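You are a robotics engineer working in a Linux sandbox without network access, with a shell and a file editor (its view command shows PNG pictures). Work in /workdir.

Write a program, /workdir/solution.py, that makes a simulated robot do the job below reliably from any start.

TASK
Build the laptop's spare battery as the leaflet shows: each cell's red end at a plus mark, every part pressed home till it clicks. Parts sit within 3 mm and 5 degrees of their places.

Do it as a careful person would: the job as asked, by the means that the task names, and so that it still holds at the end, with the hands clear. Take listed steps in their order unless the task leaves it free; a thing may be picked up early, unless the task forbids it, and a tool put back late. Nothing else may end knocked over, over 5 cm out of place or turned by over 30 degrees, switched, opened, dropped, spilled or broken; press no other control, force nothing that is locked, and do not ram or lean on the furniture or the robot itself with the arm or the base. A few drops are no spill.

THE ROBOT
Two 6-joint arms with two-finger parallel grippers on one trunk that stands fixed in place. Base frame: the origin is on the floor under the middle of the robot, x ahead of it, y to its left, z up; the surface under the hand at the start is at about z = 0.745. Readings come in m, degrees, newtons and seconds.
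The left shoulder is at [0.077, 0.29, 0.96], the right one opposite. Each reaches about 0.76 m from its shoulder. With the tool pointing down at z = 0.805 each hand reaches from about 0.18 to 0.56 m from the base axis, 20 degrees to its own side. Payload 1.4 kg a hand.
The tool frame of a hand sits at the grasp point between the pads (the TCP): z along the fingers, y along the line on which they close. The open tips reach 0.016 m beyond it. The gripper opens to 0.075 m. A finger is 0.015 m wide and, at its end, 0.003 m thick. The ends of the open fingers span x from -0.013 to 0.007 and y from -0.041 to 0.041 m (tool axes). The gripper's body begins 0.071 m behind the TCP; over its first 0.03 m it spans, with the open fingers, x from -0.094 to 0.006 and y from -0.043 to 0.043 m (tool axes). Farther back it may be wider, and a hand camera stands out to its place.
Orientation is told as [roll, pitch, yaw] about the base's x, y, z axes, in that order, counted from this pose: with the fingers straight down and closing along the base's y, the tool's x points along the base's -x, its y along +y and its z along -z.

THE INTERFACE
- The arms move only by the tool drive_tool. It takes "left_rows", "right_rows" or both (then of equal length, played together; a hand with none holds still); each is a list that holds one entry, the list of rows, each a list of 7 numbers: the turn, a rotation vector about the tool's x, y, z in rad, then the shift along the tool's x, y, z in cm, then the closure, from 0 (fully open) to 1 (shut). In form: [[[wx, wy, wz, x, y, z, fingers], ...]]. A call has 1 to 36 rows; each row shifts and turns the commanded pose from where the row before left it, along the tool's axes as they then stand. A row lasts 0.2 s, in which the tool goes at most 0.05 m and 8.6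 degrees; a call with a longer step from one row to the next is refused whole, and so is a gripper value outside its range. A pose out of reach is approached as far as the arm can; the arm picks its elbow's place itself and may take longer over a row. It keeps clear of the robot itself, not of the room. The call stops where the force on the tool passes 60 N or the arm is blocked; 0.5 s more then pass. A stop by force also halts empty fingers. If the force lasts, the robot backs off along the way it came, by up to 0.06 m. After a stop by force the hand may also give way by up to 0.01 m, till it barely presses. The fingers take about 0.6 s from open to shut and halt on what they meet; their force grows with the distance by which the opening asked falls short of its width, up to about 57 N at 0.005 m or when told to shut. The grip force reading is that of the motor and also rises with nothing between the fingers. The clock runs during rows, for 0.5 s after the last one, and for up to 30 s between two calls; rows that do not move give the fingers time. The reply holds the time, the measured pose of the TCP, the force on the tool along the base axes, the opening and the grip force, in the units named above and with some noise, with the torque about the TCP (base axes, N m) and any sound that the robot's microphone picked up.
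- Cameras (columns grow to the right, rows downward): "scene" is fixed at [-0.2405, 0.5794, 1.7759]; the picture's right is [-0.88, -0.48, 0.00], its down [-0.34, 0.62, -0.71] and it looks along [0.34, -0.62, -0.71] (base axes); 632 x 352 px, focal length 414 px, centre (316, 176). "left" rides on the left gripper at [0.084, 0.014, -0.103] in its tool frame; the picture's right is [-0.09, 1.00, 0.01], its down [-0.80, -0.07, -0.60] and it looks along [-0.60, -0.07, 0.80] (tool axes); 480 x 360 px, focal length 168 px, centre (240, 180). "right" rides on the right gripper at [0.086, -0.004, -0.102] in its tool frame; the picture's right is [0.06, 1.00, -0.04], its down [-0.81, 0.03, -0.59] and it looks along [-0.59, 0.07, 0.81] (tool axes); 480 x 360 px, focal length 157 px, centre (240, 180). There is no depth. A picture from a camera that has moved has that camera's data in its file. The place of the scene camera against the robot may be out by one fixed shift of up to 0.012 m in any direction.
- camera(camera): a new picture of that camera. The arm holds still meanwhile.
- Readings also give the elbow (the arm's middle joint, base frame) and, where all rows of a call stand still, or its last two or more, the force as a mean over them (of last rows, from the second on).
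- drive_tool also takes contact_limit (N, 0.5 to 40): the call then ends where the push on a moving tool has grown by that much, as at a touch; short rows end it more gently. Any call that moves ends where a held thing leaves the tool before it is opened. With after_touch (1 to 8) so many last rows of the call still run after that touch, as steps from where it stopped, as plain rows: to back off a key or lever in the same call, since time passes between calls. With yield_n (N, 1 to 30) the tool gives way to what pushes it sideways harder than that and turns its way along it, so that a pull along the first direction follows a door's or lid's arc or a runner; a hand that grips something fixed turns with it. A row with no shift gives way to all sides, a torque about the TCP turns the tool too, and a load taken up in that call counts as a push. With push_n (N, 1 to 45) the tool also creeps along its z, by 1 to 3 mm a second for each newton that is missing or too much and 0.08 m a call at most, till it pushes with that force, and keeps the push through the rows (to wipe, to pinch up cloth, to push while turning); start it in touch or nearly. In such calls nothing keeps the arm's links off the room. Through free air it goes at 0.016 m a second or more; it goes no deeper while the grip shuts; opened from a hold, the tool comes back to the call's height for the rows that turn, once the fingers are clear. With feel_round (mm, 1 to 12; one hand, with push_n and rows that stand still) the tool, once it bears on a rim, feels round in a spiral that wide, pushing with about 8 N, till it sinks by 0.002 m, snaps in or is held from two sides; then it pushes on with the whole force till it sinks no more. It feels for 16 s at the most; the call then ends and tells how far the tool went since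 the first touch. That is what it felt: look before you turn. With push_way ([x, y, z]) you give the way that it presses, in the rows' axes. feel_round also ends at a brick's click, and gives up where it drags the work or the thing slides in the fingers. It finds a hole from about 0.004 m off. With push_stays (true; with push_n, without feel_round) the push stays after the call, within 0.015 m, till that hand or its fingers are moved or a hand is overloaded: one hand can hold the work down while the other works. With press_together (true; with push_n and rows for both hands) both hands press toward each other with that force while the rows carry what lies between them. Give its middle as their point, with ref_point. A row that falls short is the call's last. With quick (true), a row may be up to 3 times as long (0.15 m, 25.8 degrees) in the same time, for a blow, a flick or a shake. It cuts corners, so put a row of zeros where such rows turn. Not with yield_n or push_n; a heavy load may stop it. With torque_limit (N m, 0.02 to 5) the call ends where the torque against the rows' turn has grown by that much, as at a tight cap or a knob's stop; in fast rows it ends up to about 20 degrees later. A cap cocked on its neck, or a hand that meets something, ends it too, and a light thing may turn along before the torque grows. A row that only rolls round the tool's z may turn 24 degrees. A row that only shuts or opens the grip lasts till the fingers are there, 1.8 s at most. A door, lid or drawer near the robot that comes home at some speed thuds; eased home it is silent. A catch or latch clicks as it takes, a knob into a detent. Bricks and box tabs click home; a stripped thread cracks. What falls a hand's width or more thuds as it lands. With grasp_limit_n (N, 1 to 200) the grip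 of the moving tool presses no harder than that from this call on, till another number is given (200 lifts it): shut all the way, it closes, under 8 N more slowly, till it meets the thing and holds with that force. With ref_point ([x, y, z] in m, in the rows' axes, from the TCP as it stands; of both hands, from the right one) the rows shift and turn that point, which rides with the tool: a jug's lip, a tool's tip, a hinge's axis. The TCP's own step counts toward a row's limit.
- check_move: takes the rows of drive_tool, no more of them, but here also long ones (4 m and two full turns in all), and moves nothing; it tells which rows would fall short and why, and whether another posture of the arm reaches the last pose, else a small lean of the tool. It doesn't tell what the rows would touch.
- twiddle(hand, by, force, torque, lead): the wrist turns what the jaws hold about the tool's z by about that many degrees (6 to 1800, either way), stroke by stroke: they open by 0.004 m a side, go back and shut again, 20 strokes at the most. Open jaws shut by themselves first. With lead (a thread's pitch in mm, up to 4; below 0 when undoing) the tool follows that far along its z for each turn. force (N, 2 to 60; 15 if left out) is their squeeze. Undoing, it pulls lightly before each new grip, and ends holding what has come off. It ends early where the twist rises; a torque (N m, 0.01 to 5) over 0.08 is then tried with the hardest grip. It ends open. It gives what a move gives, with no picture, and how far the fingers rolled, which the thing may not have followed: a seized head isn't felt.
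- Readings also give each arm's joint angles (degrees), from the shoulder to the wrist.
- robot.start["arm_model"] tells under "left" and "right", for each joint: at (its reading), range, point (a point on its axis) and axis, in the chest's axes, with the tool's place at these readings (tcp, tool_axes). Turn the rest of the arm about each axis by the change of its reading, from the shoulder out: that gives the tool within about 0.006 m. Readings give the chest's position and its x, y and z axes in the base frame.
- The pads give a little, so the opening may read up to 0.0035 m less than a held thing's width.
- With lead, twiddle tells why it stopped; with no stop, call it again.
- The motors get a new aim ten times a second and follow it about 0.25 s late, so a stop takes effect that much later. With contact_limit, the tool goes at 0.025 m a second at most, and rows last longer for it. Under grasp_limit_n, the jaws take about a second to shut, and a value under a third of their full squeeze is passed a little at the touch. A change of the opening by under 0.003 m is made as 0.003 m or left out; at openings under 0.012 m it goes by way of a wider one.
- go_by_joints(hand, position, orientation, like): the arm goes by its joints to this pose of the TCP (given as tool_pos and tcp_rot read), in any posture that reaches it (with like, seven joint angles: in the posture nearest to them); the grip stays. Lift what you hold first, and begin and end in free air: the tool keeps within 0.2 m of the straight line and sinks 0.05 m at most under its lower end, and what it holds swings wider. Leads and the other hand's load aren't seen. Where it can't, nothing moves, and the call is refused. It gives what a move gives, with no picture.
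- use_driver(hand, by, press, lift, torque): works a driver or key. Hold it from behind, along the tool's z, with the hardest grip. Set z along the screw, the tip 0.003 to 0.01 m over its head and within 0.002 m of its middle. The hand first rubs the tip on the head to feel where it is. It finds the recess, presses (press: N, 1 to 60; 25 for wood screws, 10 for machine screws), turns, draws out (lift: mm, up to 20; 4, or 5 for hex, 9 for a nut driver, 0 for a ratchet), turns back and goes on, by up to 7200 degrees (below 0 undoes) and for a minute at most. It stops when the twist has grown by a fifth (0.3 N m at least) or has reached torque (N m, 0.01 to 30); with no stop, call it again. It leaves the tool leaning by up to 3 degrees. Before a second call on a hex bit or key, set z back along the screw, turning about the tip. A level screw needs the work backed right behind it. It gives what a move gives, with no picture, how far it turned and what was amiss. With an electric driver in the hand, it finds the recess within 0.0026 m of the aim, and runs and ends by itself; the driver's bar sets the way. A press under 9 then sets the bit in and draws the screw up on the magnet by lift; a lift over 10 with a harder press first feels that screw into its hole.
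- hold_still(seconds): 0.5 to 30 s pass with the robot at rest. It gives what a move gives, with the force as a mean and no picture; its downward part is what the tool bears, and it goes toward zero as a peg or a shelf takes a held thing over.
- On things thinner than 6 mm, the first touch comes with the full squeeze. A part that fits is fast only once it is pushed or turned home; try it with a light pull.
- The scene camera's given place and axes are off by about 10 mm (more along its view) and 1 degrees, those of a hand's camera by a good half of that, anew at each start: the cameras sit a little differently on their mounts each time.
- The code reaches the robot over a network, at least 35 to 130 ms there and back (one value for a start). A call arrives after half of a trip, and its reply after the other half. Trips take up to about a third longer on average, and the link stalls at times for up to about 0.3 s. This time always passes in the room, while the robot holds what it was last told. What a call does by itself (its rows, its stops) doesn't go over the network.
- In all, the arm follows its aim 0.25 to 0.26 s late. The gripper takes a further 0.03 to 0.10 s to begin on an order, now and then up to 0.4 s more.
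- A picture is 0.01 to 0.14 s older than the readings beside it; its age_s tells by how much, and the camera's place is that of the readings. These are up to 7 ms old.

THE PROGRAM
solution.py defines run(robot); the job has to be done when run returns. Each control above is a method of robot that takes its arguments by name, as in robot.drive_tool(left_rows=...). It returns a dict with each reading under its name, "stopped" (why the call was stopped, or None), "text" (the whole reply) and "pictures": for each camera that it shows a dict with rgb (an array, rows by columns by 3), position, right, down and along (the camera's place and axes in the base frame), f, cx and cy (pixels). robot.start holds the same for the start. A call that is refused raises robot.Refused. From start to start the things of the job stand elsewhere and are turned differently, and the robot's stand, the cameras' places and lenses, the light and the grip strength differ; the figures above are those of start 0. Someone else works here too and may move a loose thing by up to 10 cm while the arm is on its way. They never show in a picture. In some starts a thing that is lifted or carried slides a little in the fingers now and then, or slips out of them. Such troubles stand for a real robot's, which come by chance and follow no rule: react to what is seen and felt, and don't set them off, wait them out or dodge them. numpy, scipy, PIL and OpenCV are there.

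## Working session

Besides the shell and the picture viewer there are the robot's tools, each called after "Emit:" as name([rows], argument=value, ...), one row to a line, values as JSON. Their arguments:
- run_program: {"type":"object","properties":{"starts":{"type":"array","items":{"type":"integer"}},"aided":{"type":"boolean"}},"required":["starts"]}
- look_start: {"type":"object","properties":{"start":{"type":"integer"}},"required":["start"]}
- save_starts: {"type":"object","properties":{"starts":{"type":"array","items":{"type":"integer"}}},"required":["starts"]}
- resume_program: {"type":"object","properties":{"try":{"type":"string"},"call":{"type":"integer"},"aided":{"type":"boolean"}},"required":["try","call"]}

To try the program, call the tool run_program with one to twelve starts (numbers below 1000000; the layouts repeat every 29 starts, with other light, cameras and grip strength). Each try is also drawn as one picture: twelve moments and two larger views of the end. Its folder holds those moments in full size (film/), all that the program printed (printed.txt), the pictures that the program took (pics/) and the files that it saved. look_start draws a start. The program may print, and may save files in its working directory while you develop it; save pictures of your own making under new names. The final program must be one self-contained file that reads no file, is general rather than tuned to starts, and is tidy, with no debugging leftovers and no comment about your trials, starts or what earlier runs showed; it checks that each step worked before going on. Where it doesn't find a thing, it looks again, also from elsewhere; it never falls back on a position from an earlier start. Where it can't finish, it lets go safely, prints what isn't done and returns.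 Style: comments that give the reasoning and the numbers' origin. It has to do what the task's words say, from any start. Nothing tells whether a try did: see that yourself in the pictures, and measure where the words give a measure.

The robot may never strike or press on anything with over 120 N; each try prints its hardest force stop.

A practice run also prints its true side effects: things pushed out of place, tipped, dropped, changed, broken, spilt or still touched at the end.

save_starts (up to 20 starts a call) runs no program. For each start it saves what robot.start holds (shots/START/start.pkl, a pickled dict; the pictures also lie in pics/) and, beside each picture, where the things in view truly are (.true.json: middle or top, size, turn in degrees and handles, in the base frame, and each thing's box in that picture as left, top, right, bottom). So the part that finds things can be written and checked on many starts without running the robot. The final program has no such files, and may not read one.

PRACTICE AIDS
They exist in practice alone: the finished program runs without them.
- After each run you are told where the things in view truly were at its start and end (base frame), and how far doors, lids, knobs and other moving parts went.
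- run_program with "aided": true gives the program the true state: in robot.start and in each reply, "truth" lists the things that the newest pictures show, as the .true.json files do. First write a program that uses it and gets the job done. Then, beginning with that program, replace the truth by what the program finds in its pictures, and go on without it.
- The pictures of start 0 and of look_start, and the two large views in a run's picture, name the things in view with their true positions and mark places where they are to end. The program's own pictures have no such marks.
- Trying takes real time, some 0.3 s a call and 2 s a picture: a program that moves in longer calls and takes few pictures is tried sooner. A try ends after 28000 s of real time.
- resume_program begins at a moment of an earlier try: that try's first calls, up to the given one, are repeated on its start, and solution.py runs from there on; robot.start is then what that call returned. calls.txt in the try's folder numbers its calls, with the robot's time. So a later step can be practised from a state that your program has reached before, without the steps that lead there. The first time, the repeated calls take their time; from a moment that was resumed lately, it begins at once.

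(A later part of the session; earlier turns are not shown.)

```bash
cd /workdir && cat src/30_vision.py src/40_model.py
```

```text
# ---------------------------------------------------------------- fitting shapes to pictures

class View:
    """One picture of a hand camera, with the arm's state when it was taken."""

    def __init__(self, arm, picture):
        self.arm, self.joints, self.play = arm, arm.joints, arm.play
        self.rgb, self.focal = picture['rgb'].astype('f4'), picture['f']
        self.centre = np.array([picture['cx'], picture['cy']]) - .5
        self.fingers = Shape(finger_solids(arm.opening))
        self.place()

    def place(self):
        """Take the poses of tool and camera from the arm's present calibration."""
        self.tool = self.arm.model.true_pose(self.joints, self.play)
        self.camera = self.tool @ self.arm.model.mount
        self.inward = inverse(self.camera)

    def pixels(self, points):
        seen = carry(self.inward, points)
        return seen[..., :2] / np.maximum(seen[..., 2:], MM) * self.focal + self.centre

    def rays(self, pixels):
        """Base directions through the pixels, of unit depth."""
        return (pixels - self.centre) / self.focal @ self.camera[:3, :2].T + self.camera[:3, 2]

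    def inside(self, pixels):
        return (abs(pixels - self.centre) < self.centre - 4).all(-1)

    def colours(self, pixels, image=None):
        """Interpolated colours at a 2-D array of pixels."""
        return cv2.remap(self.rgb if image is None else image, pixels.astype('f4'), None,
                         cv2.INTER_LINEAR, borderMode=cv2.BORDER_REPLICATE)

    def trace(self, scene, pixels):
        """Depth, material, normal and owner of what the pixels show of the (shape, pose) list."""
        flat = pixels.reshape(-1, 2)
        rays, (columns, rows) = self.rays(flat), flat.T.copy()
        depth, normal = np.full(len(flat), 9.), np.zeros((len(flat), 3))
        material, owner = np.full(len(flat), GROUND), np.full(len(flat), -1)
        for number, (shape, pose) in enumerate([*scene, (self.fingers, self.tool)]):
            eye = carry(inverse(pose), self.camera[:3, 3])
            for planes, corners, stuff in shape.solids:
                box = self.pixels(carry(pose, corners))
                low, high = box.min(0), box.max(0)
                i = np.flatnonzero((columns > low[0]) & (columns < high[0]) & (rows > low[1]) & (rows < high[1]))
                if len(i):
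                    normals = planes[:, :3] @ pose[:3, :3].T
                    slope = rays[i] @ normals.T + 1e-12
                    meets = -(planes[:, :3] @ eye + planes[:, 3]) / slope
                    entries = np.where(slope < 0, meets, 0)
                    entry = entries.max(1)
                    hit = (entry > 0) & (entry < np.minimum(np.where(slope > 0, meets, 9).min(1), depth[i]))
                    i = i[hit]
                    depth[i], material[i], owner[i] = entry[hit], stuff, number
                    normal[i] = normals[entries[hit].argmax(1)]
        return [a.reshape(pixels.shape[:-1] + a.shape[1:]) for a in (depth, material, normal, owner)]


class Outline:
    """The edge points of a shape that a view should show, and how the colour changes across each."""

    def __init__(self, view, shape, pose, others=()):
        self.view, self.pose = view, pose
        eye = carry(inverse(pose), view.camera[:3, 3])
        facing = np.einsum('nkj,nj->nk', shape.normals, eye - shape.points) > 0
        smooth = (shape.normals[:, 0] * shape.normals[:, 1]).sum(1) > .9
        pixels = view.pixels(carry(pose, shape.points))
        keep = facing.any(1) & ~(smooth & facing.all(1)) & view.inside(pixels)
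        points, pixels = shape.points[keep], pixels[keep]
        along = view.pixels(carry(pose, points + shape.along[keep] * shape.gap)) - pixels
        spacing = norm(along, axis=1) + 1e-9
        across = along[:, ::-1] * (-1, 1) / spacing[:, None]

        # An edge is of use if nothing hides it and no edge as strong runs within 1.5 px of it.
        probes = pixels + np.array([-1.5, -.15, .15, 1.5])[:, None, None] * across
        depth, material, normal, owner = view.trace([(shape, pose), *others], probes)
        before, after = material[1], material[2]
        step = (np.diff(view.rays(probes) * depth[..., None], axis=0) * normal[1:]).sum(2)
        folded = (normal[1:] * normal[:-1]).sum(2) < .7
        rank = np.where(material[1:] != material[:-1], 1 + (np.maximum(material[1:], material[:-1]) >= GREEN),
                        (folded | (abs(step) > MM)) & np.isin(material[1:], (BLACK, CAN, CREAM)))
        keep = (rank[1] > np.maximum(rank[0], rank[2])) & (owner[1:3] == 0).any(0)
        keep &= depth[1:3].min(0) > carry(view.inward @ pose, points)[:, 2] - 3 * MM
        lesser, greater = np.minimum(before, after), np.maximum(before, after)
        keep &= (lesser != BLACK) | (greater != FINGER)

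        # The dark green is brighter than black, and a pocket's floor is darker than its rim.  A fold
        # may go either way, as the light falls.
        change = KEYS[greater] + .6 * KEYS[WHITE] * ((lesser == BLACK) & (greater == GREEN))[:, None]
        change *= np.sign(after - before)[:, None]
        rim = (before == after) & ~folded[1]
        change[rim] = KEYS[WHITE] * np.sign(step[1, rim, None])
        self.points, self.pixels, self.across, self.change = points[keep], pixels[keep], across[keep], change[keep]
        self.weight = np.minimum(1, spacing[keep])  # no more than one vote to a pixel
        self.signed = self.change.any(1)
        self.usable = self.weight.sum() > 12

    def contrast(self, before, after):
        """How much pairs of colours (..., point, RGB) differ as expected: in levels, and for their brightness."""
        levels = np.where(self.signed, ((after - before) * self.change).sum(-1), .6 * norm(after - before, axis=-1))
        return levels, levels * 160 / ((after + before).mean(-1) + 30)

    def scores(self, steps):
        """How well the picture bears the outline out after each of the steps, up to 1."""
        moved = self.points @ Rotation.from_rotvec(steps[:, :3]).as_matrix().transpose(0, 2, 1) + steps[:, None, 3:]
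        pixels = self.view.pixels(carry(self.pose, moved))
        strength = self.contrast(*[self.view.colours(pixels + side * self.across) for side in (-1.5, 1.5)])[1]
        return strength / (abs(strength) + 15) @ self.weight / self.weight.sum()

    def thin_out(self, count):
        keep = np.random.default_rng(0).permutation(len(self.points))[:count]
        for name in ('points', 'pixels', 'across', 'change', 'weight', 'signed'):
            setattr(self, name, getattr(self, name)[keep])

    def edges(self, reach):
        """The picture's edge within `reach` px of each point, to a fraction of a pixel, and its weight."""
        offsets = np.arange(-reach - 1.5, reach + 1.6, .5)
        line = self.pixels + offsets[:, None, None] * self.across
        profile = np.mean([self.view.colours(line + k * self.across[:, ::-1] * (1, -1)) for k in (-.8, 0, .8)], 0)
        slope, strength = self.contrast((profile[1:-3] + profile[:-4]) / 2, (profile[4:] + profile[3:-1]) / 2)
        left, peak, right, strength, offsets = slope[:-2], slope[1:-1], slope[2:], strength[1:-1], offsets[3:-3]
        merit = (peak > left) * (peak >= right) * (strength > 3) * np.sqrt(abs(strength))
        merit = merit * np.exp(-.7 * (offsets[:, None] / reach)**2)
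        best = merit.argmax(0), np.arange(len(self.points))
        left, peak, right = left[best], peak[best], right[best]
        offset = offsets[best[0]] + np.clip(.25 * (left - right) / np.minimum(left - 2 * peak + right, -1e-6), -1, 1)
        weight = np.clip(strength[best] / 20, 0, 1) * (merit[best] > 0) * self.weight
        return self.pixels + offset[:, None] * self.across, weight


def seek(view, shape, pose, cov, others=(), tries=1500):
    """Coarse match: sample poses from the doubt, then ever closer round the best.  Gives (score, pose)."""
    outline = Outline(view, shape, pose, others)
    if not outline.usable:
        return 0, pose
    outline.thin_out(160)
    random, root, best = np.random.default_rng(0), np.linalg.cholesky(cov), np.zeros((1, 6))
    for width, count in ((1, tries), (.35, tries // 3), (.15, tries // 4), (.06, tries // 6)):
        draws = np.vstack([best, best[np.arange(count) % len(best)] + width * random.normal(size=(count, 6))])
        scores = outline.scores(draws @ root.T) - .002 * (draws**2).sum(1)
        best = draws[np.argsort(-scores)[:6]]
    return scores.max(), stepped(pose, root @ best[0])


class Fit:
    """Fine match: the pose that lays the outline on the picture's edges, given a guess and its doubt.

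    `share` is the part of the outline that was found, `information` what the picture alone tells.
    """

    EDGE_ERROR = 1.2  # px; edges are found to 0.3 px, but some 15 neighbours share each error

    def __init__(self, view, shape, guess, cov, others=(), first=None, reaches=(4, 3, 2, 1.5)):
        self.pose = guess if first is None else first
        self.share, self.cov, self.information = 0, cov, np.zeros((6, 6))
        trust = np.linalg.inv(cov)
        for reach in reaches:
            outline = Outline(view, shape, self.pose, others)
            if not outline.usable:
                return
            edges, weight = outline.edges(reach)
            for _ in range(4):
                local = view.inward @ self.pose
                seen = carry(local, outline.points)
                miss = ((edges - view.pixels(carry(self.pose, outline.points))) * outline.across).sum(1)
                pull = np.c_[outline.across, -(outline.across * seen[:, :2]).sum(1) / seen[:, 2]]
                pull = pull * view.focal / seen[:, 2:] @ local[:3, :3]
                slope = np.c_[np.cross(outline.points, pull), pull]
                weighted = slope.T * weight / (1 + (miss / (.3 * reach))**2) / self.EDGE_ERROR**2
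                self.information = weighted @ slope
                self.cov = np.linalg.inv(self.information + trust)
                self.pose = stepped(self.pose, self.cov @ (weighted @ miss + trust @ step_between(self.pose, guess)))
        self.share = outline.weight[(weight > 0) & (abs(miss) < .8)].sum() / outline.weight.sum()


def marks_match(view, shape, pose, mark, base, others=()):
    """Correlation of the picture with the marks (slots, pads, label) that the pose puts on the base material."""
    box = view.pixels(carry(pose, shape.corners))
    low, high = np.clip([box.min(0), box.max(0) + 1], 0, 2 * view.centre).astype(int)
    if (high - low).min() < 4:
        return 0
    step = max(.5, norm(high - low) / 200)
    fine = np.dstack(np.meshgrid(*[np.arange(a, b, step) for a, b in zip(low, high)]))
    _, material, normal, owner = view.trace([(shape, pose), *others], fine)
    expected = cv2.GaussianBlur(((material == mark) & (owner == 0)).astype('f4'), (0, 0), 1.5)
    both = np.dstack([expected, np.log(view.colours(fine) + 15) @ KEYS[mark]])
    pairs = [np.zeros((1, 2))]
    for axis in range(3):  # each face has its own brightness, and shadows: take out the local mean
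        face = (abs(normal @ pose[:3, :3]).argmax(2) == axis) & np.isin(material, (mark, base)) & (owner == 0)
        face = cv2.morphologyEx(face.astype('f4'), cv2.MORPH_CLOSE, np.ones((3, 3)))
        face = cv2.erode(face, np.ones((5, 5)), borderValue=0) > 0
        total = cv2.GaussianBlur(np.dstack([both, face]) * face[..., None], (0, 0), norm(face.shape) / 10)[face]
        pairs.append(both[face] - total[:, :2] / total[:, 2:])
    expected, seen = np.vstack(pairs).T
    return expected @ seen / (norm(expected) + .5) / (norm(seen) + 1e-6)


# ---------------------------------------------------------------- arm model and calibration

class ArmModel:
    """Kinematics of one arm (lengths and ranges from its arm_model), with the errors of its readings."""

    LIMITS = np.array([(-148, 173), (-88, 118), (35, 175), (-88, 88), (2, 178), (-118, 118)]) * DEG
    UPPER_ARM, FOREARM, ELBOW_KINK = .264, np.hypot(.06, .245), np.arctan2(.06, .245)
    STIFFNESS = np.array([80, 80, 80, 10, 10, 10])  # N m per radian, from forces read against deflections
    # The unknown errors: the camera's mount (turn, shift), the joints' zeros, the sag of joints 2
    # to 6 per metre of the hand's overhang, and the play in joint 1.  Their usual values and spreads:
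    USUAL = np.r_[np.zeros(12), 1.3, 0, 7, 9, 4, -.1] * DEG
    SPREAD = np.r_[[.4 * DEG] * 3, 3 * MM, 3 * MM, 6 * MM,
                   np.array([1, .5, .5, 2.5, 2.5, 2.5, .8, .7, 2.5, 2.5, 3, .07]) * DEG]

    def __init__(self, sign, told_mount):
        self.sign, self.told_mount, self.errors = sign, told_mount, self.USUAL.copy()
        self.base = np.array([.06, .3 * sign, .96])
        self.pivots = self.base + [(0, 0, 0), (.02, 0, 0), (.02, 0, .264), (-.04, 0, .509), (-.04, 0, .583), (-.04, 0, .583)]
        self.axes = np.array([-sign * Z, Y, Y, Y, -sign * X, Y])
        self.tool = frame(np.c_[X, sign * Z, -sign * Y], self.base + (.004, -.1664 * sign, .583))

    @property
    def mount(self):
        return stepped(self.told_mount, self.errors[:6])

    def forward(self, joints):
        """The tool's pose, and each joint's screw axis in the base frame."""
        pose, screws = np.eye(4), []
        for pivot, axis, angle in zip(self.pivots, self.axes, joints):
            way = pose[:3, :3] @ axis
            screws.append([*way, *skew(carry(pose, pivot)) @ way])
            link = turn(axis * angle)
            link[:3, 3] = pivot - link[:3, :3] @ pivot
            pose = pose @ link
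        return pose @ self.tool, np.array(screws).T

    def backward(self, pose):
        """The joint angles for a tool pose, elbow up; out of reach they lie beyond the limits."""
        wrist = carry(pose, (-.044, 0, -.1664)) - self.base
        swing = heading(wrist)
        x, y, z = (turn(-swing * Z) @ pose)[:3, :3].T
        pitch = np.arctan2(z[0], z[2]) % (2 * np.pi)
        fifth = np.array([np.cos(pitch), 0, -np.sin(pitch)])  # the axis of joint 5
        out, up = norm(wrist[:2]) - .02 - .074 * np.sin(pitch), wrist[2] - .074 * np.cos(pitch)
        a, b = self.UPPER_ARM, self.FOREARM
        bend = np.arccos(np.clip((out**2 + up**2 - a**2 - b**2) / (2 * a * b), -1, 1))
        shoulder = np.arctan2(out, up) - np.arctan2(b * np.sin(bend), a + b * np.cos(bend))
        elbow = bend + self.ELBOW_KINK
        return np.array([-self.sign * swing, shoulder, elbow, pitch - shoulder - elbow,
                         np.arccos(np.clip(-self.sign * z[1], -1, 1)), np.arctan2(self.sign * y @ fifth, x @ fifth)])

    def within_limits(self, pose):
        return self.forward(np.clip(self.backward(pose), *self.LIMITS.T))[0]

    def torques(self, joints, point, force):
        """The torque that a force at a point of the tool has on each joint."""
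        pose, screws = self.forward(joints)
        return (np.cross(screws[:3].T, carry(pose, point)) + screws[3:].T) @ force

    def error_terms(self, joints, play):
        """How each joint's true angle depends on the errors other than the mount's."""
        overhang = self.torques(joints, (-.034, 0, -.123), -Z)  # about the middle of the hand's mass
        return np.c_[np.eye(6), np.diag(overhang)[:, 1:], np.eye(6)[0] * play]

    def true_pose(self, joints, play):
        return self.forward(joints + self.error_terms(joints, play) @ self.errors[6:])[0]

    def reading_for(self, pose):
        """Where the tool has to be read to be truly at the pose."""
        joints = self.backward(pose)
        return self.forward(joints - self.error_terms(joints - self.errors[6:12], 0) @ self.errors[6:])[0]

    def margin(self, pose):
        """Degrees left to the nearest joint limit."""
        joints = self.backward(pose) - self.errors[6:12]
        return np.minimum(joints - self.LIMITS[:, 0], self.LIMITS[:, 1] - joints).min() / DEG

    def camera_slopes(self, view):
        """The motion of the view's camera, in the base frame, for a unit of each error."""
        terms = self.error_terms(view.joints, view.play)
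        return np.c_[adjoint(view.camera), self.forward(view.joints + terms @ self.errors[6:])[1] @ terms]


class Calibration:
    """Least squares over both arms' errors, the kit's scale, the board's height and the things seen.

    A thing at rest has to come out at the same place from whichever side and posture it is seen.
    """

    def __init__(self, models):
        self.models, self.scale, self.board = models, 1., .757  # the board is 12 mm thick, the table at 0.745
        self.sightings, self.finger_fits = [], {}

    def add(self, view, thing, fit):
        local = view.inward @ fit.pose
        local[:3, 3] /= thing.shape.scale
        self.sightings.append((view, thing, local, fit.information))

    def add_fingers(self, view, fit):
        self.finger_fits[view.arm.model] = view.inward @ fit.pose, fit.information

    def equations(self):
        """Yields (miss, its weight, its slopes by unknown, whether it may be plain wrong)."""
        yield np.array([self.scale - 1]), np.eye(1) / .05**2, {'scale': np.eye(1)}, False
        yield np.array([self.board - .757]), np.eye(1) / .01**2, {'board': np.eye(1)}, False
        for model in self.models:
            yield model.errors - model.USUAL, np.diag(model.SPREAD**-2), {model: np.eye(18)}, False
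        for model, (local, information) in self.finger_fits.items():
            slopes = {model: np.c_[adjoint(model.mount), np.zeros((6, 12))]}
            loose = np.linalg.inv(information + np.eye(6)) + doubt(np.eye(4), .3, .1)
            yield step_between(np.eye(4), model.mount @ local), np.linalg.inv(loose), slopes, False
        for view, thing, local, information in self.sightings:
            seen = view.camera @ frame(local[:3, :3], local[:3, 3] * self.scale)
            by_arm = adjoint(inverse(thing.pose)) @ view.arm.model.camera_slopes(view)
            slopes = {view.arm.model: by_arm, thing: -np.eye(6),
                      'scale': np.r_[0, 0, 0, local[:3, :3].T @ local[:3, 3]][:, None]}
            jitter = by_arm[:, 6:12] * .06 * DEG  # what the model leaves unexplained in each joint
            loose = np.linalg.inv(information + np.eye(6)) + jitter @ jitter.T
            yield step_between(thing.pose, seen), np.linalg.inv(loose), slopes, True
        for thing in self.things():  # most things lie level on the board, a few on its rails
            up, foot = thing.pose[2, :3], thing.shape.low[2] / thing.shape.scale
            yield up[:2], np.eye(2) / (.3 * DEG)**2, {thing: np.c_[skew(up)[:2], np.zeros((2, 3))]}, True
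            slopes = {thing: np.r_[0, 0, 0, up][None], 'board': -np.eye(1), 'scale': np.eye(1) * foot}
            spread = (4 if thing.kind == 'shell' else .4) * MM
            yield np.array([thing.pose[2, 3] + foot * self.scale - self.board]), np.eye(1) / spread**2, slopes, True

    def things(self):
        return list(dict.fromkeys(thing for _, thing, _, _ in self.sightings))

    def solve(self, rounds=3):
        sizes = {'scale': 1, 'board': 1, **{model: 18 for model in self.models}, **{t: 6 for t in self.things()}}
        ends = np.cumsum(list(sizes.values()))
        where = {key: slice(end - size, end) for (key, size), end in zip(sizes.items(), ends)}
        for _ in range(rounds):
            normal, pull = np.zeros((ends[-1], ends[-1])), np.zeros(ends[-1])
            for miss, weight, slopes, fallible in self.equations():
                slope = np.zeros((len(miss), ends[-1]))
                for key, part in slopes.items():
                    slope[:, where[key]] = part
                weight = weight / (1 + fallible * (miss @ weight @ miss) / (3 * len(miss)))
                normal += slope.T @ weight @ slope
                pull -= slope.T @ weight @ miss
            step = np.linalg.solve(normal, pull)
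            self.scale += step[0]
            self.board += step[1]
            for model in self.models:
                model.errors += step[where[model]]
            for thing in self.things():
                thing.pose = stepped(thing.pose, step[where[thing]])
            for view in {view for view, _, _, _ in self.sightings}:
                view.place()
```

```bash
cd /workdir && cat src/50_arm.py src/60_find.py
```

```text
# ---------------------------------------------------------------- moving an arm

OPEN = .075
TIP = 16 * MM  # from the TCP to the fingertips


@functools.lru_cache(64)
def hand_points(opening):
    """Points in tool axes that outline the fingers, the gripper's body and the camera."""
    fingers = [(x, side * (opening / MM / 2 + y), z) for z, near, thick, far in FINGER_SECTIONS
               for x, y in ((near, 0), (near, thick), ((near + far) / 2, thick / 2), (far, 0)) for side in (1, -1)]
    wide = max(45, opening / MM / 2 + 24)  # the fingers' slides stand out when they are open
    body = block((-94, -44, 6), (-wide, -15, 15, wide), (-71,), FINGER)[0]
    camera = block((60, 115), (-35, 0, 35), (-125, -85), FINGER)[0]
    return np.vstack([fingers, body, camera]) * MM


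class Arm:
    """Drives one arm to true poses.  Rows add up on the commanded pose, so that is tracked here."""

    def __init__(self, robot, side):
        self.robot, self.side, self.sign = robot, side, 1 if side == 'left' else -1
        self.command = self.read_pose(robot.start)
        self.model = ArmModel(self.sign, inverse(self.command) @ self.told_camera(robot.start['pictures'][side]))
        self.joints, self.play, self.closure = self.model.backward(self.command), 0., 0.
        self.clicks, self.parked = 0, False
        self.held = self.grip = self.hold = None  # the thing in the fingers, the grip on it, its pose in tool axes
        self.read(robot.start)

    def read_pose(self, reply):
        axes = Rotation.from_euler('xyz', reply[self.side + '_tcp_rot'], degrees=True).as_matrix()
        return frame(axes, reply[self.side + '_tool_pos']) @ FINGERS_DOWN

    @staticmethod
    def told_camera(picture):
        axes = Rotation.from_matrix(np.c_[picture['right'], picture['down'], picture['along']])
        return frame(axes.as_matrix(), picture['position'])

    def follow(self, reading):
        joints = self.model.backward(reading)
        self.play = np.clip(self.play + (joints[0] - self.joints[0]) / (.12 * DEG), -1, 1)
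        self.reading, self.joints = reading, joints

    def read(self, reply):
        self.follow(self.read_pose(reply))
        self.opening = reply[self.side + '_grip_width']
        self.force = np.array(reply[self.side + '_contact_force'])
        heard = str(reply.get('heard'))  # a part snaps as it goes home and pops if it comes loose again
        self.clicks += ('snap' in heard or 'click' in heard) - ('pop' in heard)

    @property
    def pose(self):
        return self.model.true_pose(self.joints, self.play)

    def outline(self, pose, opening=None):
        """Points round the hand and its load, with the tool at that pose."""
        load = carry(self.hold, self.held.shape.corners) if self.held else np.zeros((0, 3))
        return carry(pose, np.vstack([hand_points(round(opening or self.opening, 3)), load]))

    def body_gap(self, pose, opening=None):
        """Millimetres to spare toward the beam that carries the arms, and their bases, as mapped with check_move."""
        points = self.outline(pose, opening)
        if points[:, 0].min() < .22:  # the robot keeps its readings 35 mm off; the true hand may come a little nearer
            points = np.vstack([points + 12 * MM * X, self.outline(self.model.reading_for(pose), opening)])
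        points[:, 1] = abs(points[:, 1])
        beam = norm(np.maximum(points - (.13, .44, .86), 0), axis=1) - .035
        base = norm(points[:, :2] - (.06, .3), axis=1) - .08
        return np.min([beam, base, points[:, 0] - .11]) / MM

    def look(self):
        picture = self.robot.camera(camera=self.side)['pictures'][self.side]
        self.follow(self.told_camera(picture) @ inverse(self.model.told_mount))
        if self.held:
            self.held.pose = self.pose @ self.hold
        return View(self, picture)

    def drive(self, commands, **options):
        """Play commanded poses, one to a row."""
        for first in range(0, len(commands), 36):
            poses = [self.command, *map(self.model.within_limits, commands[first:first + 36])]
            rows = [[*(step_between(a, b) * (1, 1, 1, 100, 100, 100)).tolist(), self.closure]
                    for a, b in zip(poses, poses[1:])]
            try:
                reply = self.robot.drive_tool(**{self.side + '_rows': [rows]}, **options)
            except self.robot.Refused as refusal:
                raise Trouble(str(refusal))
            self.read(reply)
            self.command = poses[-1]
            if reply['stopped'] or 'short by' in reply['text']:
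                self.command = self.reading
                raise Trouble(reply['stopped'] or f'the {self.side} arm could not reach')

    def run(self, command, pace, rest=0, **options):
        """Take the command along a straight line, `pace` metres to a row."""
        step = step_between(self.command, command)
        count = int(max(norm(step[:3]) / (8 * DEG), norm(step[3:]) / pace)) + 1
        shares = np.minimum(1, np.arange(1, count + rest + 1) / count)
        self.drive([stepped(self.command, step * share) for share in shares], **options)

    def line(self, goal, pace=.015, **options):
        self.run(self.model.reading_for(goal), pace, **options)

    def nudge(self, by, twist=np.zeros(3), pace=.004, **options):
        """Shift and turn from the present command, in base axes."""
        self.run(shift(by) @ turned(self.command, twist), pace, **options)

    def steer(self, goal, touch=4):
        """One closed-loop step: never upward, nor downward against `touch` N (free air reads up to 2 N).

        The joints move in jerks of about 1 mm, hence the low gain.
        """
        pose = self.pose
        twist, by = step_between(pose, goal).reshape(2, 3) @ pose[:3, :3].T
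        self.nudge(by * (.6, .6, by[2] < 0 and self.force[2] < touch), twist * .6)

    def descend(self, goal, heights):
        """Come down on the goal in steps; going one way, the joints stay on one side of their friction."""
        for height in heights:
            self.steer(raised(goal, height))

    def settle(self, goal, within):
        """Steer until the tool is no more than `within` mm beside the goal, and about as low."""
        for _ in range(8):
            if apart(self.pose, goal) > within * MM or self.pose[2, 3] > goal[2, 3] + MM:
                self.steer(goal)

    def lower(self, goal):
        """Go down along the vertical through the goal till something stops the tool; it then bears a few newtons."""
        heights = [self.pose[2, 3]]
        while len(heights) < 4 or heights[-4] - heights[-1] > 1.5 * MM:
            self.steer(raised(goal, (heights[-1] - goal[2, 3]) / MM - 3), 12)
            heights.append(self.pose[2, 3])
            if self.force[2] > 6 and heights[-2] - heights[-1] < MM or heights[-1] < goal[2, 3] - 6 * MM:
                break

    def push(self, newtons, aside=0):
        """From a touch, press down, and with a force `aside`: each soft joint is aimed as far off as that takes."""
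        start = self.model.backward(self.command)
        end = self.joints + self.model.torques(self.joints, TIP * Z, aside - newtons * Z) / self.model.STIFFNESS
        count = int(abs(end - start).max() / (1.5 * DEG)) + 2
        self.drive([self.model.forward(start + (end - start) * min(1, row / count))[0] for row in range(1, count + 4)])

    def level(self, goal):
        """Turn about the fingertips to the goal's axes, bearing down as before."""
        for _ in range(2):
            twist = self.pose[:3, :3] @ step_between(self.pose, goal)[:3]
            self.nudge(-np.cross(twist, TIP * self.pose[:3, 2]), twist, pace=.0005)

    def withdraw(self, millimetres, way=Z):
        """Rise until the tool has truly risen: the joints give about 8 mm before they turn back."""
        if self.force[2] > 3:
            self.push(2)
        top = self.pose[2, 3] + millimetres * MM
        for _ in range(16):
            if top - self.pose[2, 3] > 2 * MM:
                self.nudge(way * max(top - self.pose[2, 3], 4 * MM), pace=.008)

    def creep_up(self, millimetres):
        top = self.pose[2, 3] + millimetres * MM
        for _ in range(12):
            if self.pose[2, 3] < top:
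                self.nudge(1.5 * MM * Z)

    def swing(self, goal, room):
        """Go through free air on an arc round the shoulder, so that the wrist turns the way it can.

        Where `room(pose)` falls below zero on the way, the arc is drawn toward the middle of the reach.
        """
        def polar(pose):
            offset = pose[:3, 3] - self.model.base
            yaw = heading(np.cross(pose[:3, 1], Z))
            lean = step_between(turn(yaw * Z), pose @ FINGERS_DOWN)[:3]
            return np.r_[heading(offset), norm(offset[:2]), offset[2], wrapped(yaw - heading(offset)), lean]

        def on_arc(share, pull):
            around, out, up, yaw, *lean = start + (end - start) * share
            out += pull * min(1, 4 * share, 4 - 4 * share) * (.36 - out)
            return (shift(self.model.base) @ turn(around * Z) @ shift((out, 0, up))
                    @ turn(yaw * Z) @ turn(np.array(lean)) @ FINGERS_DOWN)

        start, end = polar(self.command), polar(self.model.reading_for(goal))
        arcs = {pull: [on_arc(share, pull) for share in np.linspace(0, 1, 21)] for pull in (0, .3, .6, 1)}
        pull = max(arcs, key=lambda pull: min(0, *map(room, arcs[pull][2:-2])))
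        steps = np.array([step_between(a, b) for a, b in zip(arcs[pull], arcs[pull][1:])])
        rows = len(steps) * max(norm(steps[:, :3], axis=1).max() / (7.5 * DEG), norm(steps[:, 3:], axis=1).max() / .035)
        speeds = np.r_[.3, .7, np.ones(int(rows)), .7, .3, 0]
        self.drive([on_arc(share, pull) for share in np.cumsum(speeds) / speeds.sum()])

    def set_opening(self, opening, **options):
        closure = float(np.clip(1 - opening / OPEN, 0, 1))
        if closure != self.closure:
            self.closure = closure
            self.drive([self.command] * 4, **options)


# ---------------------------------------------------------------- finding things

SOLIDS = {'shell': shell_solids, 'cell': cell_solids, 'guard board': guard_solids,
          'connector': connector_solids, 'lid': lid_solids}


# The marks that tell which way round each kind lies, and the material that they are on.
MARKS = {'shell': (RED, BLACK), 'cell': (RED, PURPLE), 'guard board': (GOLD, GREEN),
         'connector': (SLOT, CREAM), 'lid': (WHITE, BLACK)}
# The directions in each part that can point up when it lies at rest; on its side, the guard
# board leans on the edge of its can.
UPS = {'cell': [Z], 'lid': [Z], 'connector': [Z, X, -X, Y, -Y, -Z],
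       'guard board': [Z, .974 * X - .225 * Z, -.974 * X - .225 * Z, -Z]}


class Thing:
    """A part of the kit, with its believed pose and the doubt about that."""

    def __init__(self, kind, shape, pose, cov=None):
        self.kind, self.shape, self.pose = kind, shape, pose
        self.cov = doubt(pose, (1, 1, 3), 3) if cov is None else cov

    def resting(self, up, place, yaw):
        """Its pose when it lies on a level surface at the place, with that direction up."""
        side = X if abs(up[1]) > .5 else Y
        pose = turn(yaw * Z) @ frame([np.cross(side, up), side, up], 0)
        return shift(place - Z * carry(pose, self.shape.points)[:, 2].min()) @ pose


def features(view):
    """Per pixel: log green, log red, how purple, red and green it is, and 1 where no finger hides it."""
    logs = np.log(view.rgb + 8)
    red, green, blue = (logs - .5 * np.median(logs[::4, ::4], (0, 1))).transpose(2, 0, 1)  # halves the colour cast
    hues = [np.minimum(red, blue) - green - .05, red - np.maximum(green, blue) - .4, green - np.maximum(red, blue)]
    free = np.ones(view.rgb.shape[:2], 'f4')
    for _, corners, _ in view.fingers.solids:
        cv2.fillConvexPoly(free, cv2.convexHull(view.pixels(carry(view.tool, corners)).astype('i4')), 0)
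    free[int(view.pixels(carry(view.tool, -.04 * Z))[1]):] = 0
    free = cv2.erode(free, np.ones((7, 7)))
    return np.dstack([green, red, *np.clip(np.array(hues) * [[[5]], [[3]], [[1.5]]], 0, 1), free]).astype('f4') * free[..., None]


LIGHT, WARM, PURPLISH, REDDISH, GREENISH = range(5)


def shell_likeness(mean):
    body = mean(LIGHT, (-120, 120), (-22, 22))
    sides = np.minimum(mean(LIGHT, (-120, 120), (30, 46)), mean(LIGHT, (-120, 120), (-46, -30)))
    ends = np.fmin(mean(LIGHT, (132, 150), (-22, 22)), mean(LIGHT, (-150, -132), (-22, 22)))
    return .7 * sides + .3 * ends - body + sum(mean(hue, (-120, 120), (-22, 22)) for hue in (REDDISH, PURPLISH))


def lid_likeness(mean):
    label, plain = mean(WARM, (-84, 24), (-16, 16)), mean(WARM, (32, 96), (-24, 24))
    rims = np.fmax(mean(WARM, (-84, 24), (20, 26)), mean(WARM, (-84, 24), (-26, -20)))
    sides = np.fmin(mean(LIGHT, (32, 120), (38, 50)), mean(LIGHT, (32, 120), (-50, -38)))
    dark = np.fmax(np.maximum(plain, rims), mean(WARM, (-122, -92), (-24, 24)))
    return label - dark + .5 * (sides - mean(LIGHT, (32, 96), (-24, 24)))


def cell_likeness(mean):
    body = np.minimum(mean(PURPLISH, (-30, -5), (-7, 7)), mean(PURPLISH, (-5, 20), (-7, 7)))
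    beside = mean(PURPLISH, (-30, 20), (12, 16)) + mean(PURPLISH, (-30, 20), (-16, -12))
    return body * (.4 + .6 * mean(REDDISH, (24, 32), (-6, 6))) - .15 * beside


def spot_likeness(feature, half, away):
    def likeness(mean):
        near = -half, half
        around = [mean(feature, *box) for far in (about(away, 4), about(-away, 4)) for box in ((near, far), (far, near))]
        return mean(feature, near, near) - np.fmax.reduce(around)
    return likeness


# For each kind: its likeness in a top view, the least that counts, mm to a pixel, the headings
# tried, and the height over the board (mm) at which its look is sharpest.
LOOKS = {'shell': (shell_likeness, .15, 4, range(0, 180, 4), 9),
         'lid': (lid_likeness, .3, 3, range(0, 360, 5), 18),
         'cell': (cell_likeness, .2, 2.5, range(0, 360, 10), 10),
         'guard board': (spot_likeness(GREENISH, 3, 19), .1, 2, (0,), 2),
         'connector': (spot_likeness(WARM, 7, 24), .1, 2, (0,), 10)}


def sweep(view, kind, board, scale):
    """Likely places of a kind of thing in a top view of the picture, the best first, as level poses."""
    likeness, least, pixel, headings, height = LOOKS[kind]
    image, found = features(view), []
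    line = np.arange(-.36, .36, pixel * MM * scale, dtype='f4')
    grid = np.dstack([*np.meshgrid(line, line), np.zeros((len(line),) * 2, 'f4')])
    ahead = view.camera[:3, 3] + .15 * view.camera[:3, 2]
    for angle in headings:
        plane = shift([*ahead[:2], board + height * MM * scale]) @ turn(angle * DEG * Z)
        pixels = view.pixels(carry(plane, grid))
        top = np.dstack([view.colours(pixels, half) for half in np.split(image, 2, 2)]) * view.inside(pixels)[..., None]

        def mean(feature, xs, ys):
            """The feature's mean over a rectangle (mm) laid at each spot; NaN if it's mostly unseen."""
            size = [max(1, round((b - a) / pixel)) | 1 for a, b in (xs, ys)]
            total, seen = cv2.blur(top[..., feature], size), cv2.blur(top[..., 5], size)
            return np.roll(total / np.where(seen > .5, seen, np.nan), [-round(sum(s) / 2 / pixel) for s in (ys, xs)], (0, 1))

        score = np.nan_to_num(likeness(mean))
        for spot in np.argwhere((score > least) & (score == cv2.dilate(score, np.ones((7, 7))))):
            found.append((score[tuple(spot)], plane @ shift(grid[tuple(spot)])))
    places = []
    for _, pose in sorted(found, key=lambda item: -item[0])[:400]:
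        if all(apart(pose, other) > (.05 if kind in ('shell', 'lid') else .016) for other in places):
            places.append(pose)
    return places
```

```bash
cd /workdir && cat src/70_bench.py
```

```text
# ---------------------------------------------------------------- looking round the bench

class Bench:
    """What is known of the things on the bench, and how the arms move over it and look at it."""

    def __init__(self, robot):
        self.arms = Arm(robot, 'left'), Arm(robot, 'right')
        self.calibration = Calibration([arm.model for arm in self.arms])
        self.things, self.seated, self.blocked, self.plus_ends = [], [], [], (1,) * 6
        self.shell = self.lost = None
        self.jig = shift([.44, 0, self.board]) @ turn(-90 * DEG * Z)  # straight ahead, till the shell is seen

    @property
    def board(self):
        return self.calibration.board

    @property
    def unit(self):
        """The length of a millimetre of the shapes."""
        return self.calibration.scale * MM

    def shape_of(self, kind):
        solids = SOLIDS[kind]()
        if kind == 'shell':
            solids = shell_solids(self.plus_ends)
            solids += [(carry(seat, corners) / self.unit, material)
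                       for thing, seat in self.seated for _, corners, material in thing.shape.solids]
        return Shape(solids, self.calibration.scale, gap=2. if kind in ('shell', 'lid') else 1.)

    def loose(self, kind):
        return [thing for thing in self.things if thing.kind == kind]

    def besides(self, thing):
        """The known things other than this one or an earlier sighting of it."""
        return [other for other in self.things
                if other.kind != thing.kind or thing.kind == 'cell' and apart(other.pose, thing.pose) > 14 * MM]

    def others(self, thing):
        return [(other.shape, other.pose) for other in self.besides(thing)]

    def learn(self, thing):
        self.things = [*self.besides(thing), thing]
        if thing.kind == 'shell':
            self.shell = thing

    # ---- moving over the bench

    def room(self, arm, pose, opening=None):
        """Above zero where the arm reaches the pose with its hand and load clear of trunk and leaflet."""
        leaflet_gap = (self.jig[0, 3] + .19 - arm.outline(pose, opening)[:, 0].max()) / MM
        gap = min(leaflet_gap, arm.body_gap(pose, opening))
        return min(arm.model.margin(pose) - 3, gap / 5)  # a degree is about 5 mm

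    def height(self, arm, pose):
        """Millimetres from the board up to the hand and its load."""
        return (arm.outline(pose)[:, 2].min() - self.board) / MM

    def cross(self, arm, goal):
        """Go by way of 50 mm over the board; nothing on it is higher than 35 mm."""
        rise, sink = (max(0, 50 - self.height(arm, pose)) for pose in (arm.pose, goal))
        if rise > 5:
            arm.withdraw(rise)
        arm.swing(raised(goal, sink), lambda pose: self.room(arm, pose))
        if sink > 0:
            arm.steer(goal)

    def park(self, arm):
        if not arm.parked:
            self.cross(arm, shift([.3, .46 * arm.sign, 1.]) @ FINGERS_DOWN)
            arm.parked = True

    def travel(self, arm, goal):
        self.park(self.arms[arm is self.arms[0]])
        arm.parked = False
        self.cross(arm, goal)

    def look_at(self, arm, target, distance, yaw, lean=(0, 0)):
        """A view with the target in the free upper half of the picture, from as near to the wish as may be."""
        outward = heading(target - arm.model.base)
        changes = itertools.product(range(-20, 50, 5), range(-180, 180, 10))
        for pitch, spin in sorted(changes, key=lambda change: abs(change[0]) + .6 * abs(change[1])):
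            pose = (turn(outward * Z) @ turn(-pitch * DEG * Y) @ turn((arm.sign * yaw + spin) * DEG * Z)
                    @ turn(np.r_[lean, 0] * (arm.sign, 1, 1) * DEG) @ FINGERS_DOWN)
            pose[:3, 3] = target - carry(pose, arm.model.mount[:3, 3] + distance * np.array([-.28, 0, .96]))
            if self.room(arm, pose) > 0 and self.height(arm, pose) > 36 and arm.body_gap(pose) > 15:
                with contextlib.suppress(Trouble):  # if the arm falls short, the view from there will do
                    self.travel(arm, pose)
                return arm.look()
        raise Trouble('there is no place to look from')

    # ---- recognising things

    def match(self, view, thing, cov):
        others = self.others(thing)
        firsts = thing.pose, seek(view, thing.shape, thing.pose, cov, others)[1]
        fit = max((Fit(view, thing.shape, thing.pose, cov, others, first) for first in firsts), key=lambda fit: fit.share)
        fit.marks = marks_match(view, thing.shape, fit.pose, *MARKS[thing.kind], others)
        return fit

    def watch(self, view, thing, degrees=.3, millimetres=.6):
        """Refine a thing's pose, which may have drifted by about that much.  Tells whether it is still there."""
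        fit = self.match(view, thing, thing.cov + doubt(thing.pose, degrees, millimetres))
        note(' watch', view.n, thing.kind, fit.share, fit.marks, step_between(thing.pose, fit.pose) / U)
        if fit.share > .55:
            thing.pose, thing.cov = fit.pose, fit.cov
        return fit.share > .55

    def places(self, view, kind):
        """Likely places on or near the board (0.8 by 0.3 m) that no known part takes up."""
        taken = [(thing.shape, self.shell.pose @ seat) for thing, seat in self.seated if kind != 'shell']
        taken += [(thing.shape, thing.pose) for thing in self.things if thing.kind not in (kind, 'shell')]
        return [place for place in sweep(view, kind, self.board, self.calibration.scale)
                if (abs(carry(inverse(self.jig), place[:3, 3]) + .04 * Y)[:2] < (.5, .23)).all()
                and all(shape.distance(carry(inverse(pose), [place[:3, 3]])) > 3 * MM for shape, pose in taken)]

    def census(self, view, kind):
        """Note the shell, the lid or the cells in the view.  Tells whether there were any."""
        shape, found = self.shape_of(kind), []
        for place, half_turns in itertools.product(self.places(view, kind)[:8 if kind == 'cell' else 4], (0, 1)):
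            guess = frame(place[:3, :3], [*place[:2, 3], self.board - shape.low[2]]) @ turn(np.pi * half_turns * Z)
            cov = doubt(guess, 3, (6, 6, 12)) if kind == 'shell' else doubt(guess, (.3, 2, 5), (5, 4, 4), guess)
            fit = self.match(view, Thing(kind, shape, guess), cov)
            note(' census', view.n, kind, fit.share, fit.marks, fit.pose[:3, 3] / MM)
            if fit.share > .62 and fit.marks > (.6 if kind != 'shell' else -1 if self.seated else .2):
                found.append(fit)
        for fit in sorted(found, key=lambda fit: fit.share + fit.marks):
            self.learn(Thing(kind, shape, fit.pose, fit.cov))
        return bool(found)

    def identify(self, arm, kind, place):
        """Look closely at a small part from side after side, till one pose explains the pictures best."""
        sample = Thing(kind, self.shape_of(kind), place)
        for count, yaw in enumerate((20, -70, 110, -25, 65), 1):
            view = self.look_at(arm, place[:3, 3], .165, yaw)
            if count == 1:
                near = [other for other in self.places(view, kind) if apart(other, place) < 25 * MM]
                spot = np.r_[np.mean([other[:2, 3] for other in near[:2] or [place]], 0), self.board]
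                ray = spot - view.camera[:3, 3]  # near the board's edge it may lie on the table, 12 mm lower
                depths = (0, -12 * MM) if abs(carry(inverse(self.jig), spot)[1] + .04) > .13 else (0,)
                poses = [sample.resting(up, spot + ray / ray[2] * depth, angle * DEG)
                         for up, depth, angle in itertools.product(UPS[kind], depths, range(0, 360, 30))]
                merits = {Thing(kind, sample.shape, pose, doubt(pose, (2, 2, 10), (6, 6, 5))): 0 for pose in poses}
            for rival in merits:
                fit = self.match(view, rival, rival.cov + doubt(rival.pose, .5, 1.5))
                rival.pose, rival.cov = fit.pose, fit.cov
                merits[rival] += fit.share + fit.marks
            ranked = []
            for rival in sorted(merits, key=merits.get, reverse=True):
                if all(norm(step_between(rival.pose, other.pose)[:3]) > 20 * DEG for other in ranked):
                    ranked.append(rival)
            merits = {rival: merits[rival] for rival in ranked[:12]}
            # Which way round it is about its own upright matters only once it has been stood up.
            upright = ranked[0].pose[:3, 2]
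            rivals = [rival for rival in ranked[1:] if upright[2] > .8 or rival.pose[:3, 2] @ upright < .9]
            best, second = merits[ranked[0]], max(map(merits.get, rivals), default=0)
            note(' identify', view.n, kind, np.array(list(merits.values()))[:4] * 10, ranked[0].pose[2, :3], ranked[0].pose[:3, 3] / MM)
            if best < .6 * count:
                break
            if count > 1 and best > .7 * count + .25 and best > second + .35:
                self.learn(ranked[0])
                return True
        return False

    def lookouts(self, side):
        """Targets and yaws whose views together cover the board's left (1) or right (-1) half."""
        return [(carry(self.jig, (-x * side, y, 0)), yaw)
                for x, y, yaw in ((.28, -.1, 0), (.28, .04, 0), (.34, -.03, 70), (.2, -.06, -50))]

    def search(self, kind, near=None):
        """Look for a loose thing of the kind: round the given point first, then all over the board."""
        if near is None:  # the cells are laid out to the left of the shell, the other parts to its right
            near = self.lookouts(1 if kind == 'cell' else -1)[0][0]
        near = np.r_[near[:2], self.board]
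        lookouts = sorted(self.lookouts(1) + self.lookouts(-1), key=lambda lookout: norm(lookout[0] - near))
        for target, yaw in [(near, 20), (near - .09 * X, 20), (near + .09 * X, 20), *lookouts]:
            arm = next((arm for arm in self.arms if arm.held), self.arms[int(target[1] < 0)])
            view = self.look_at(arm, target, .3, yaw)
            if kind in ('guard board', 'connector'):
                if any(self.identify(arm, kind, place) for place in self.places(view, kind)[:2]):
                    return
            elif self.census(view, kind):
                return
        raise Trouble(f'no {kind} was found')

    # ---- calibrating

    def sight(self, view, thing, degrees, millimetres):
        """Add a view of a thing at rest to the calibration.  Tells whether it was there."""
        fit = self.match(view, thing, doubt(thing.pose, degrees, millimetres))
        note(' sight', view.n, thing.kind, fit.share, fit.marks)
        if fit.share > .55:
            self.calibration.add(view, thing, fit)
        return fit.share > .55

    def measure_fingers(self, views):
        """The fingers stay put in the picture, so the brighter values of many views show them on a clean ground."""
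        view = copy.copy(views[-1])
        view.rgb = np.percentile([other.rgb for other in views], 75, axis=0).astype('f4')
        shape, view.fingers = view.fingers, Shape([block((0, 2), (0, 2), (-300, -302), FINGER)])
        cov = doubt(view.tool, .4, (3, 3, 6), view.camera)
        fit = Fit(view, shape, view.tool, cov, first=seek(view, shape, view.tool, cov, tries=4000)[1])
        note('fingers', fit.share, step_between(view.tool, fit.pose)[3:] / MM)
        self.calibration.add_fingers(view, fit)

    def calibrate(self, arm):
        """View the shell from postures that differ in every joint, then the parts on the arm's own side."""
        views = []
        for yaw, distance, *lean in ((35, .29, 0, 0), (60, .2, 0, -15), (100, .2, 15, 0), (70, .18, -15, -20),
                                     (20, .18, 20, 15), (-20, .21, -20, -25), (-50, .17, 0, 0), (-95, .19, 15, 10),
                                     (-55, .19, 0, -30)):
            view = self.look_at(arm, self.shell.pose[:3, 3], distance, yaw, lean)
            if not self.sight(view, self.shell, *((2, 6) if views else (3, 16))) and self.census(view, 'shell'):
                self.sight(view, self.shell, 1, 2)
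            self.calibration.solve(2)
            views.append(view)
        self.measure_fingers(views)
        self.calibration.solve()
        kind = 'cell' if arm.sign > 0 else 'lid'
        views = [self.look_at(arm, target, .28, yaw) for target, yaw in self.lookouts(arm.sign)[::-1]]
        for view in views:
            self.census(view, kind)
        for view, thing in itertools.product(views, self.loose(kind)):
            self.sight(view, thing, 2, 4)
        self.calibration.solve(4)
        note(arm.side, arm.model.errors / np.r_[[DEG] * 3, [MM] * 3, [DEG] * 12], self.calibration.scale * 100, self.board / MM, self.shell.pose[2, 3] / MM)

    def read_plus_marks(self):
        """In each bay the plus mark is the redder one of the two."""
        spots = np.array([[(x + 24 * way, y, 2.4) for way in (1, -1)] for x, y in cell_bays()]) * self.unit
        redness = sum(np.log(view.colours(view.pixels(carry(thing.pose, spots))) + 15) @ KEYS[RED]
                      for view, thing, _, _ in self.calibration.sightings if thing.kind == 'shell')
        note('plus', redness[:, 0] - redness[:, 1])
        self.plus_ends = np.where(redness[:, 0] > redness[:, 1], 1, -1)

    def survey(self):
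        self.search('shell', self.jig[:3, 3])
        self.jig = self.shell.pose
        for arm in self.arms:
            self.calibrate(arm)
        self.read_plus_marks()
        for thing in self.things:
            thing.shape = self.shape_of(thing.kind)
        for kind in ('guard board', 'connector'):  # found now, so that nothing gets set down on them
            with contextlib.suppress(Trouble):
                self.search(kind)
```

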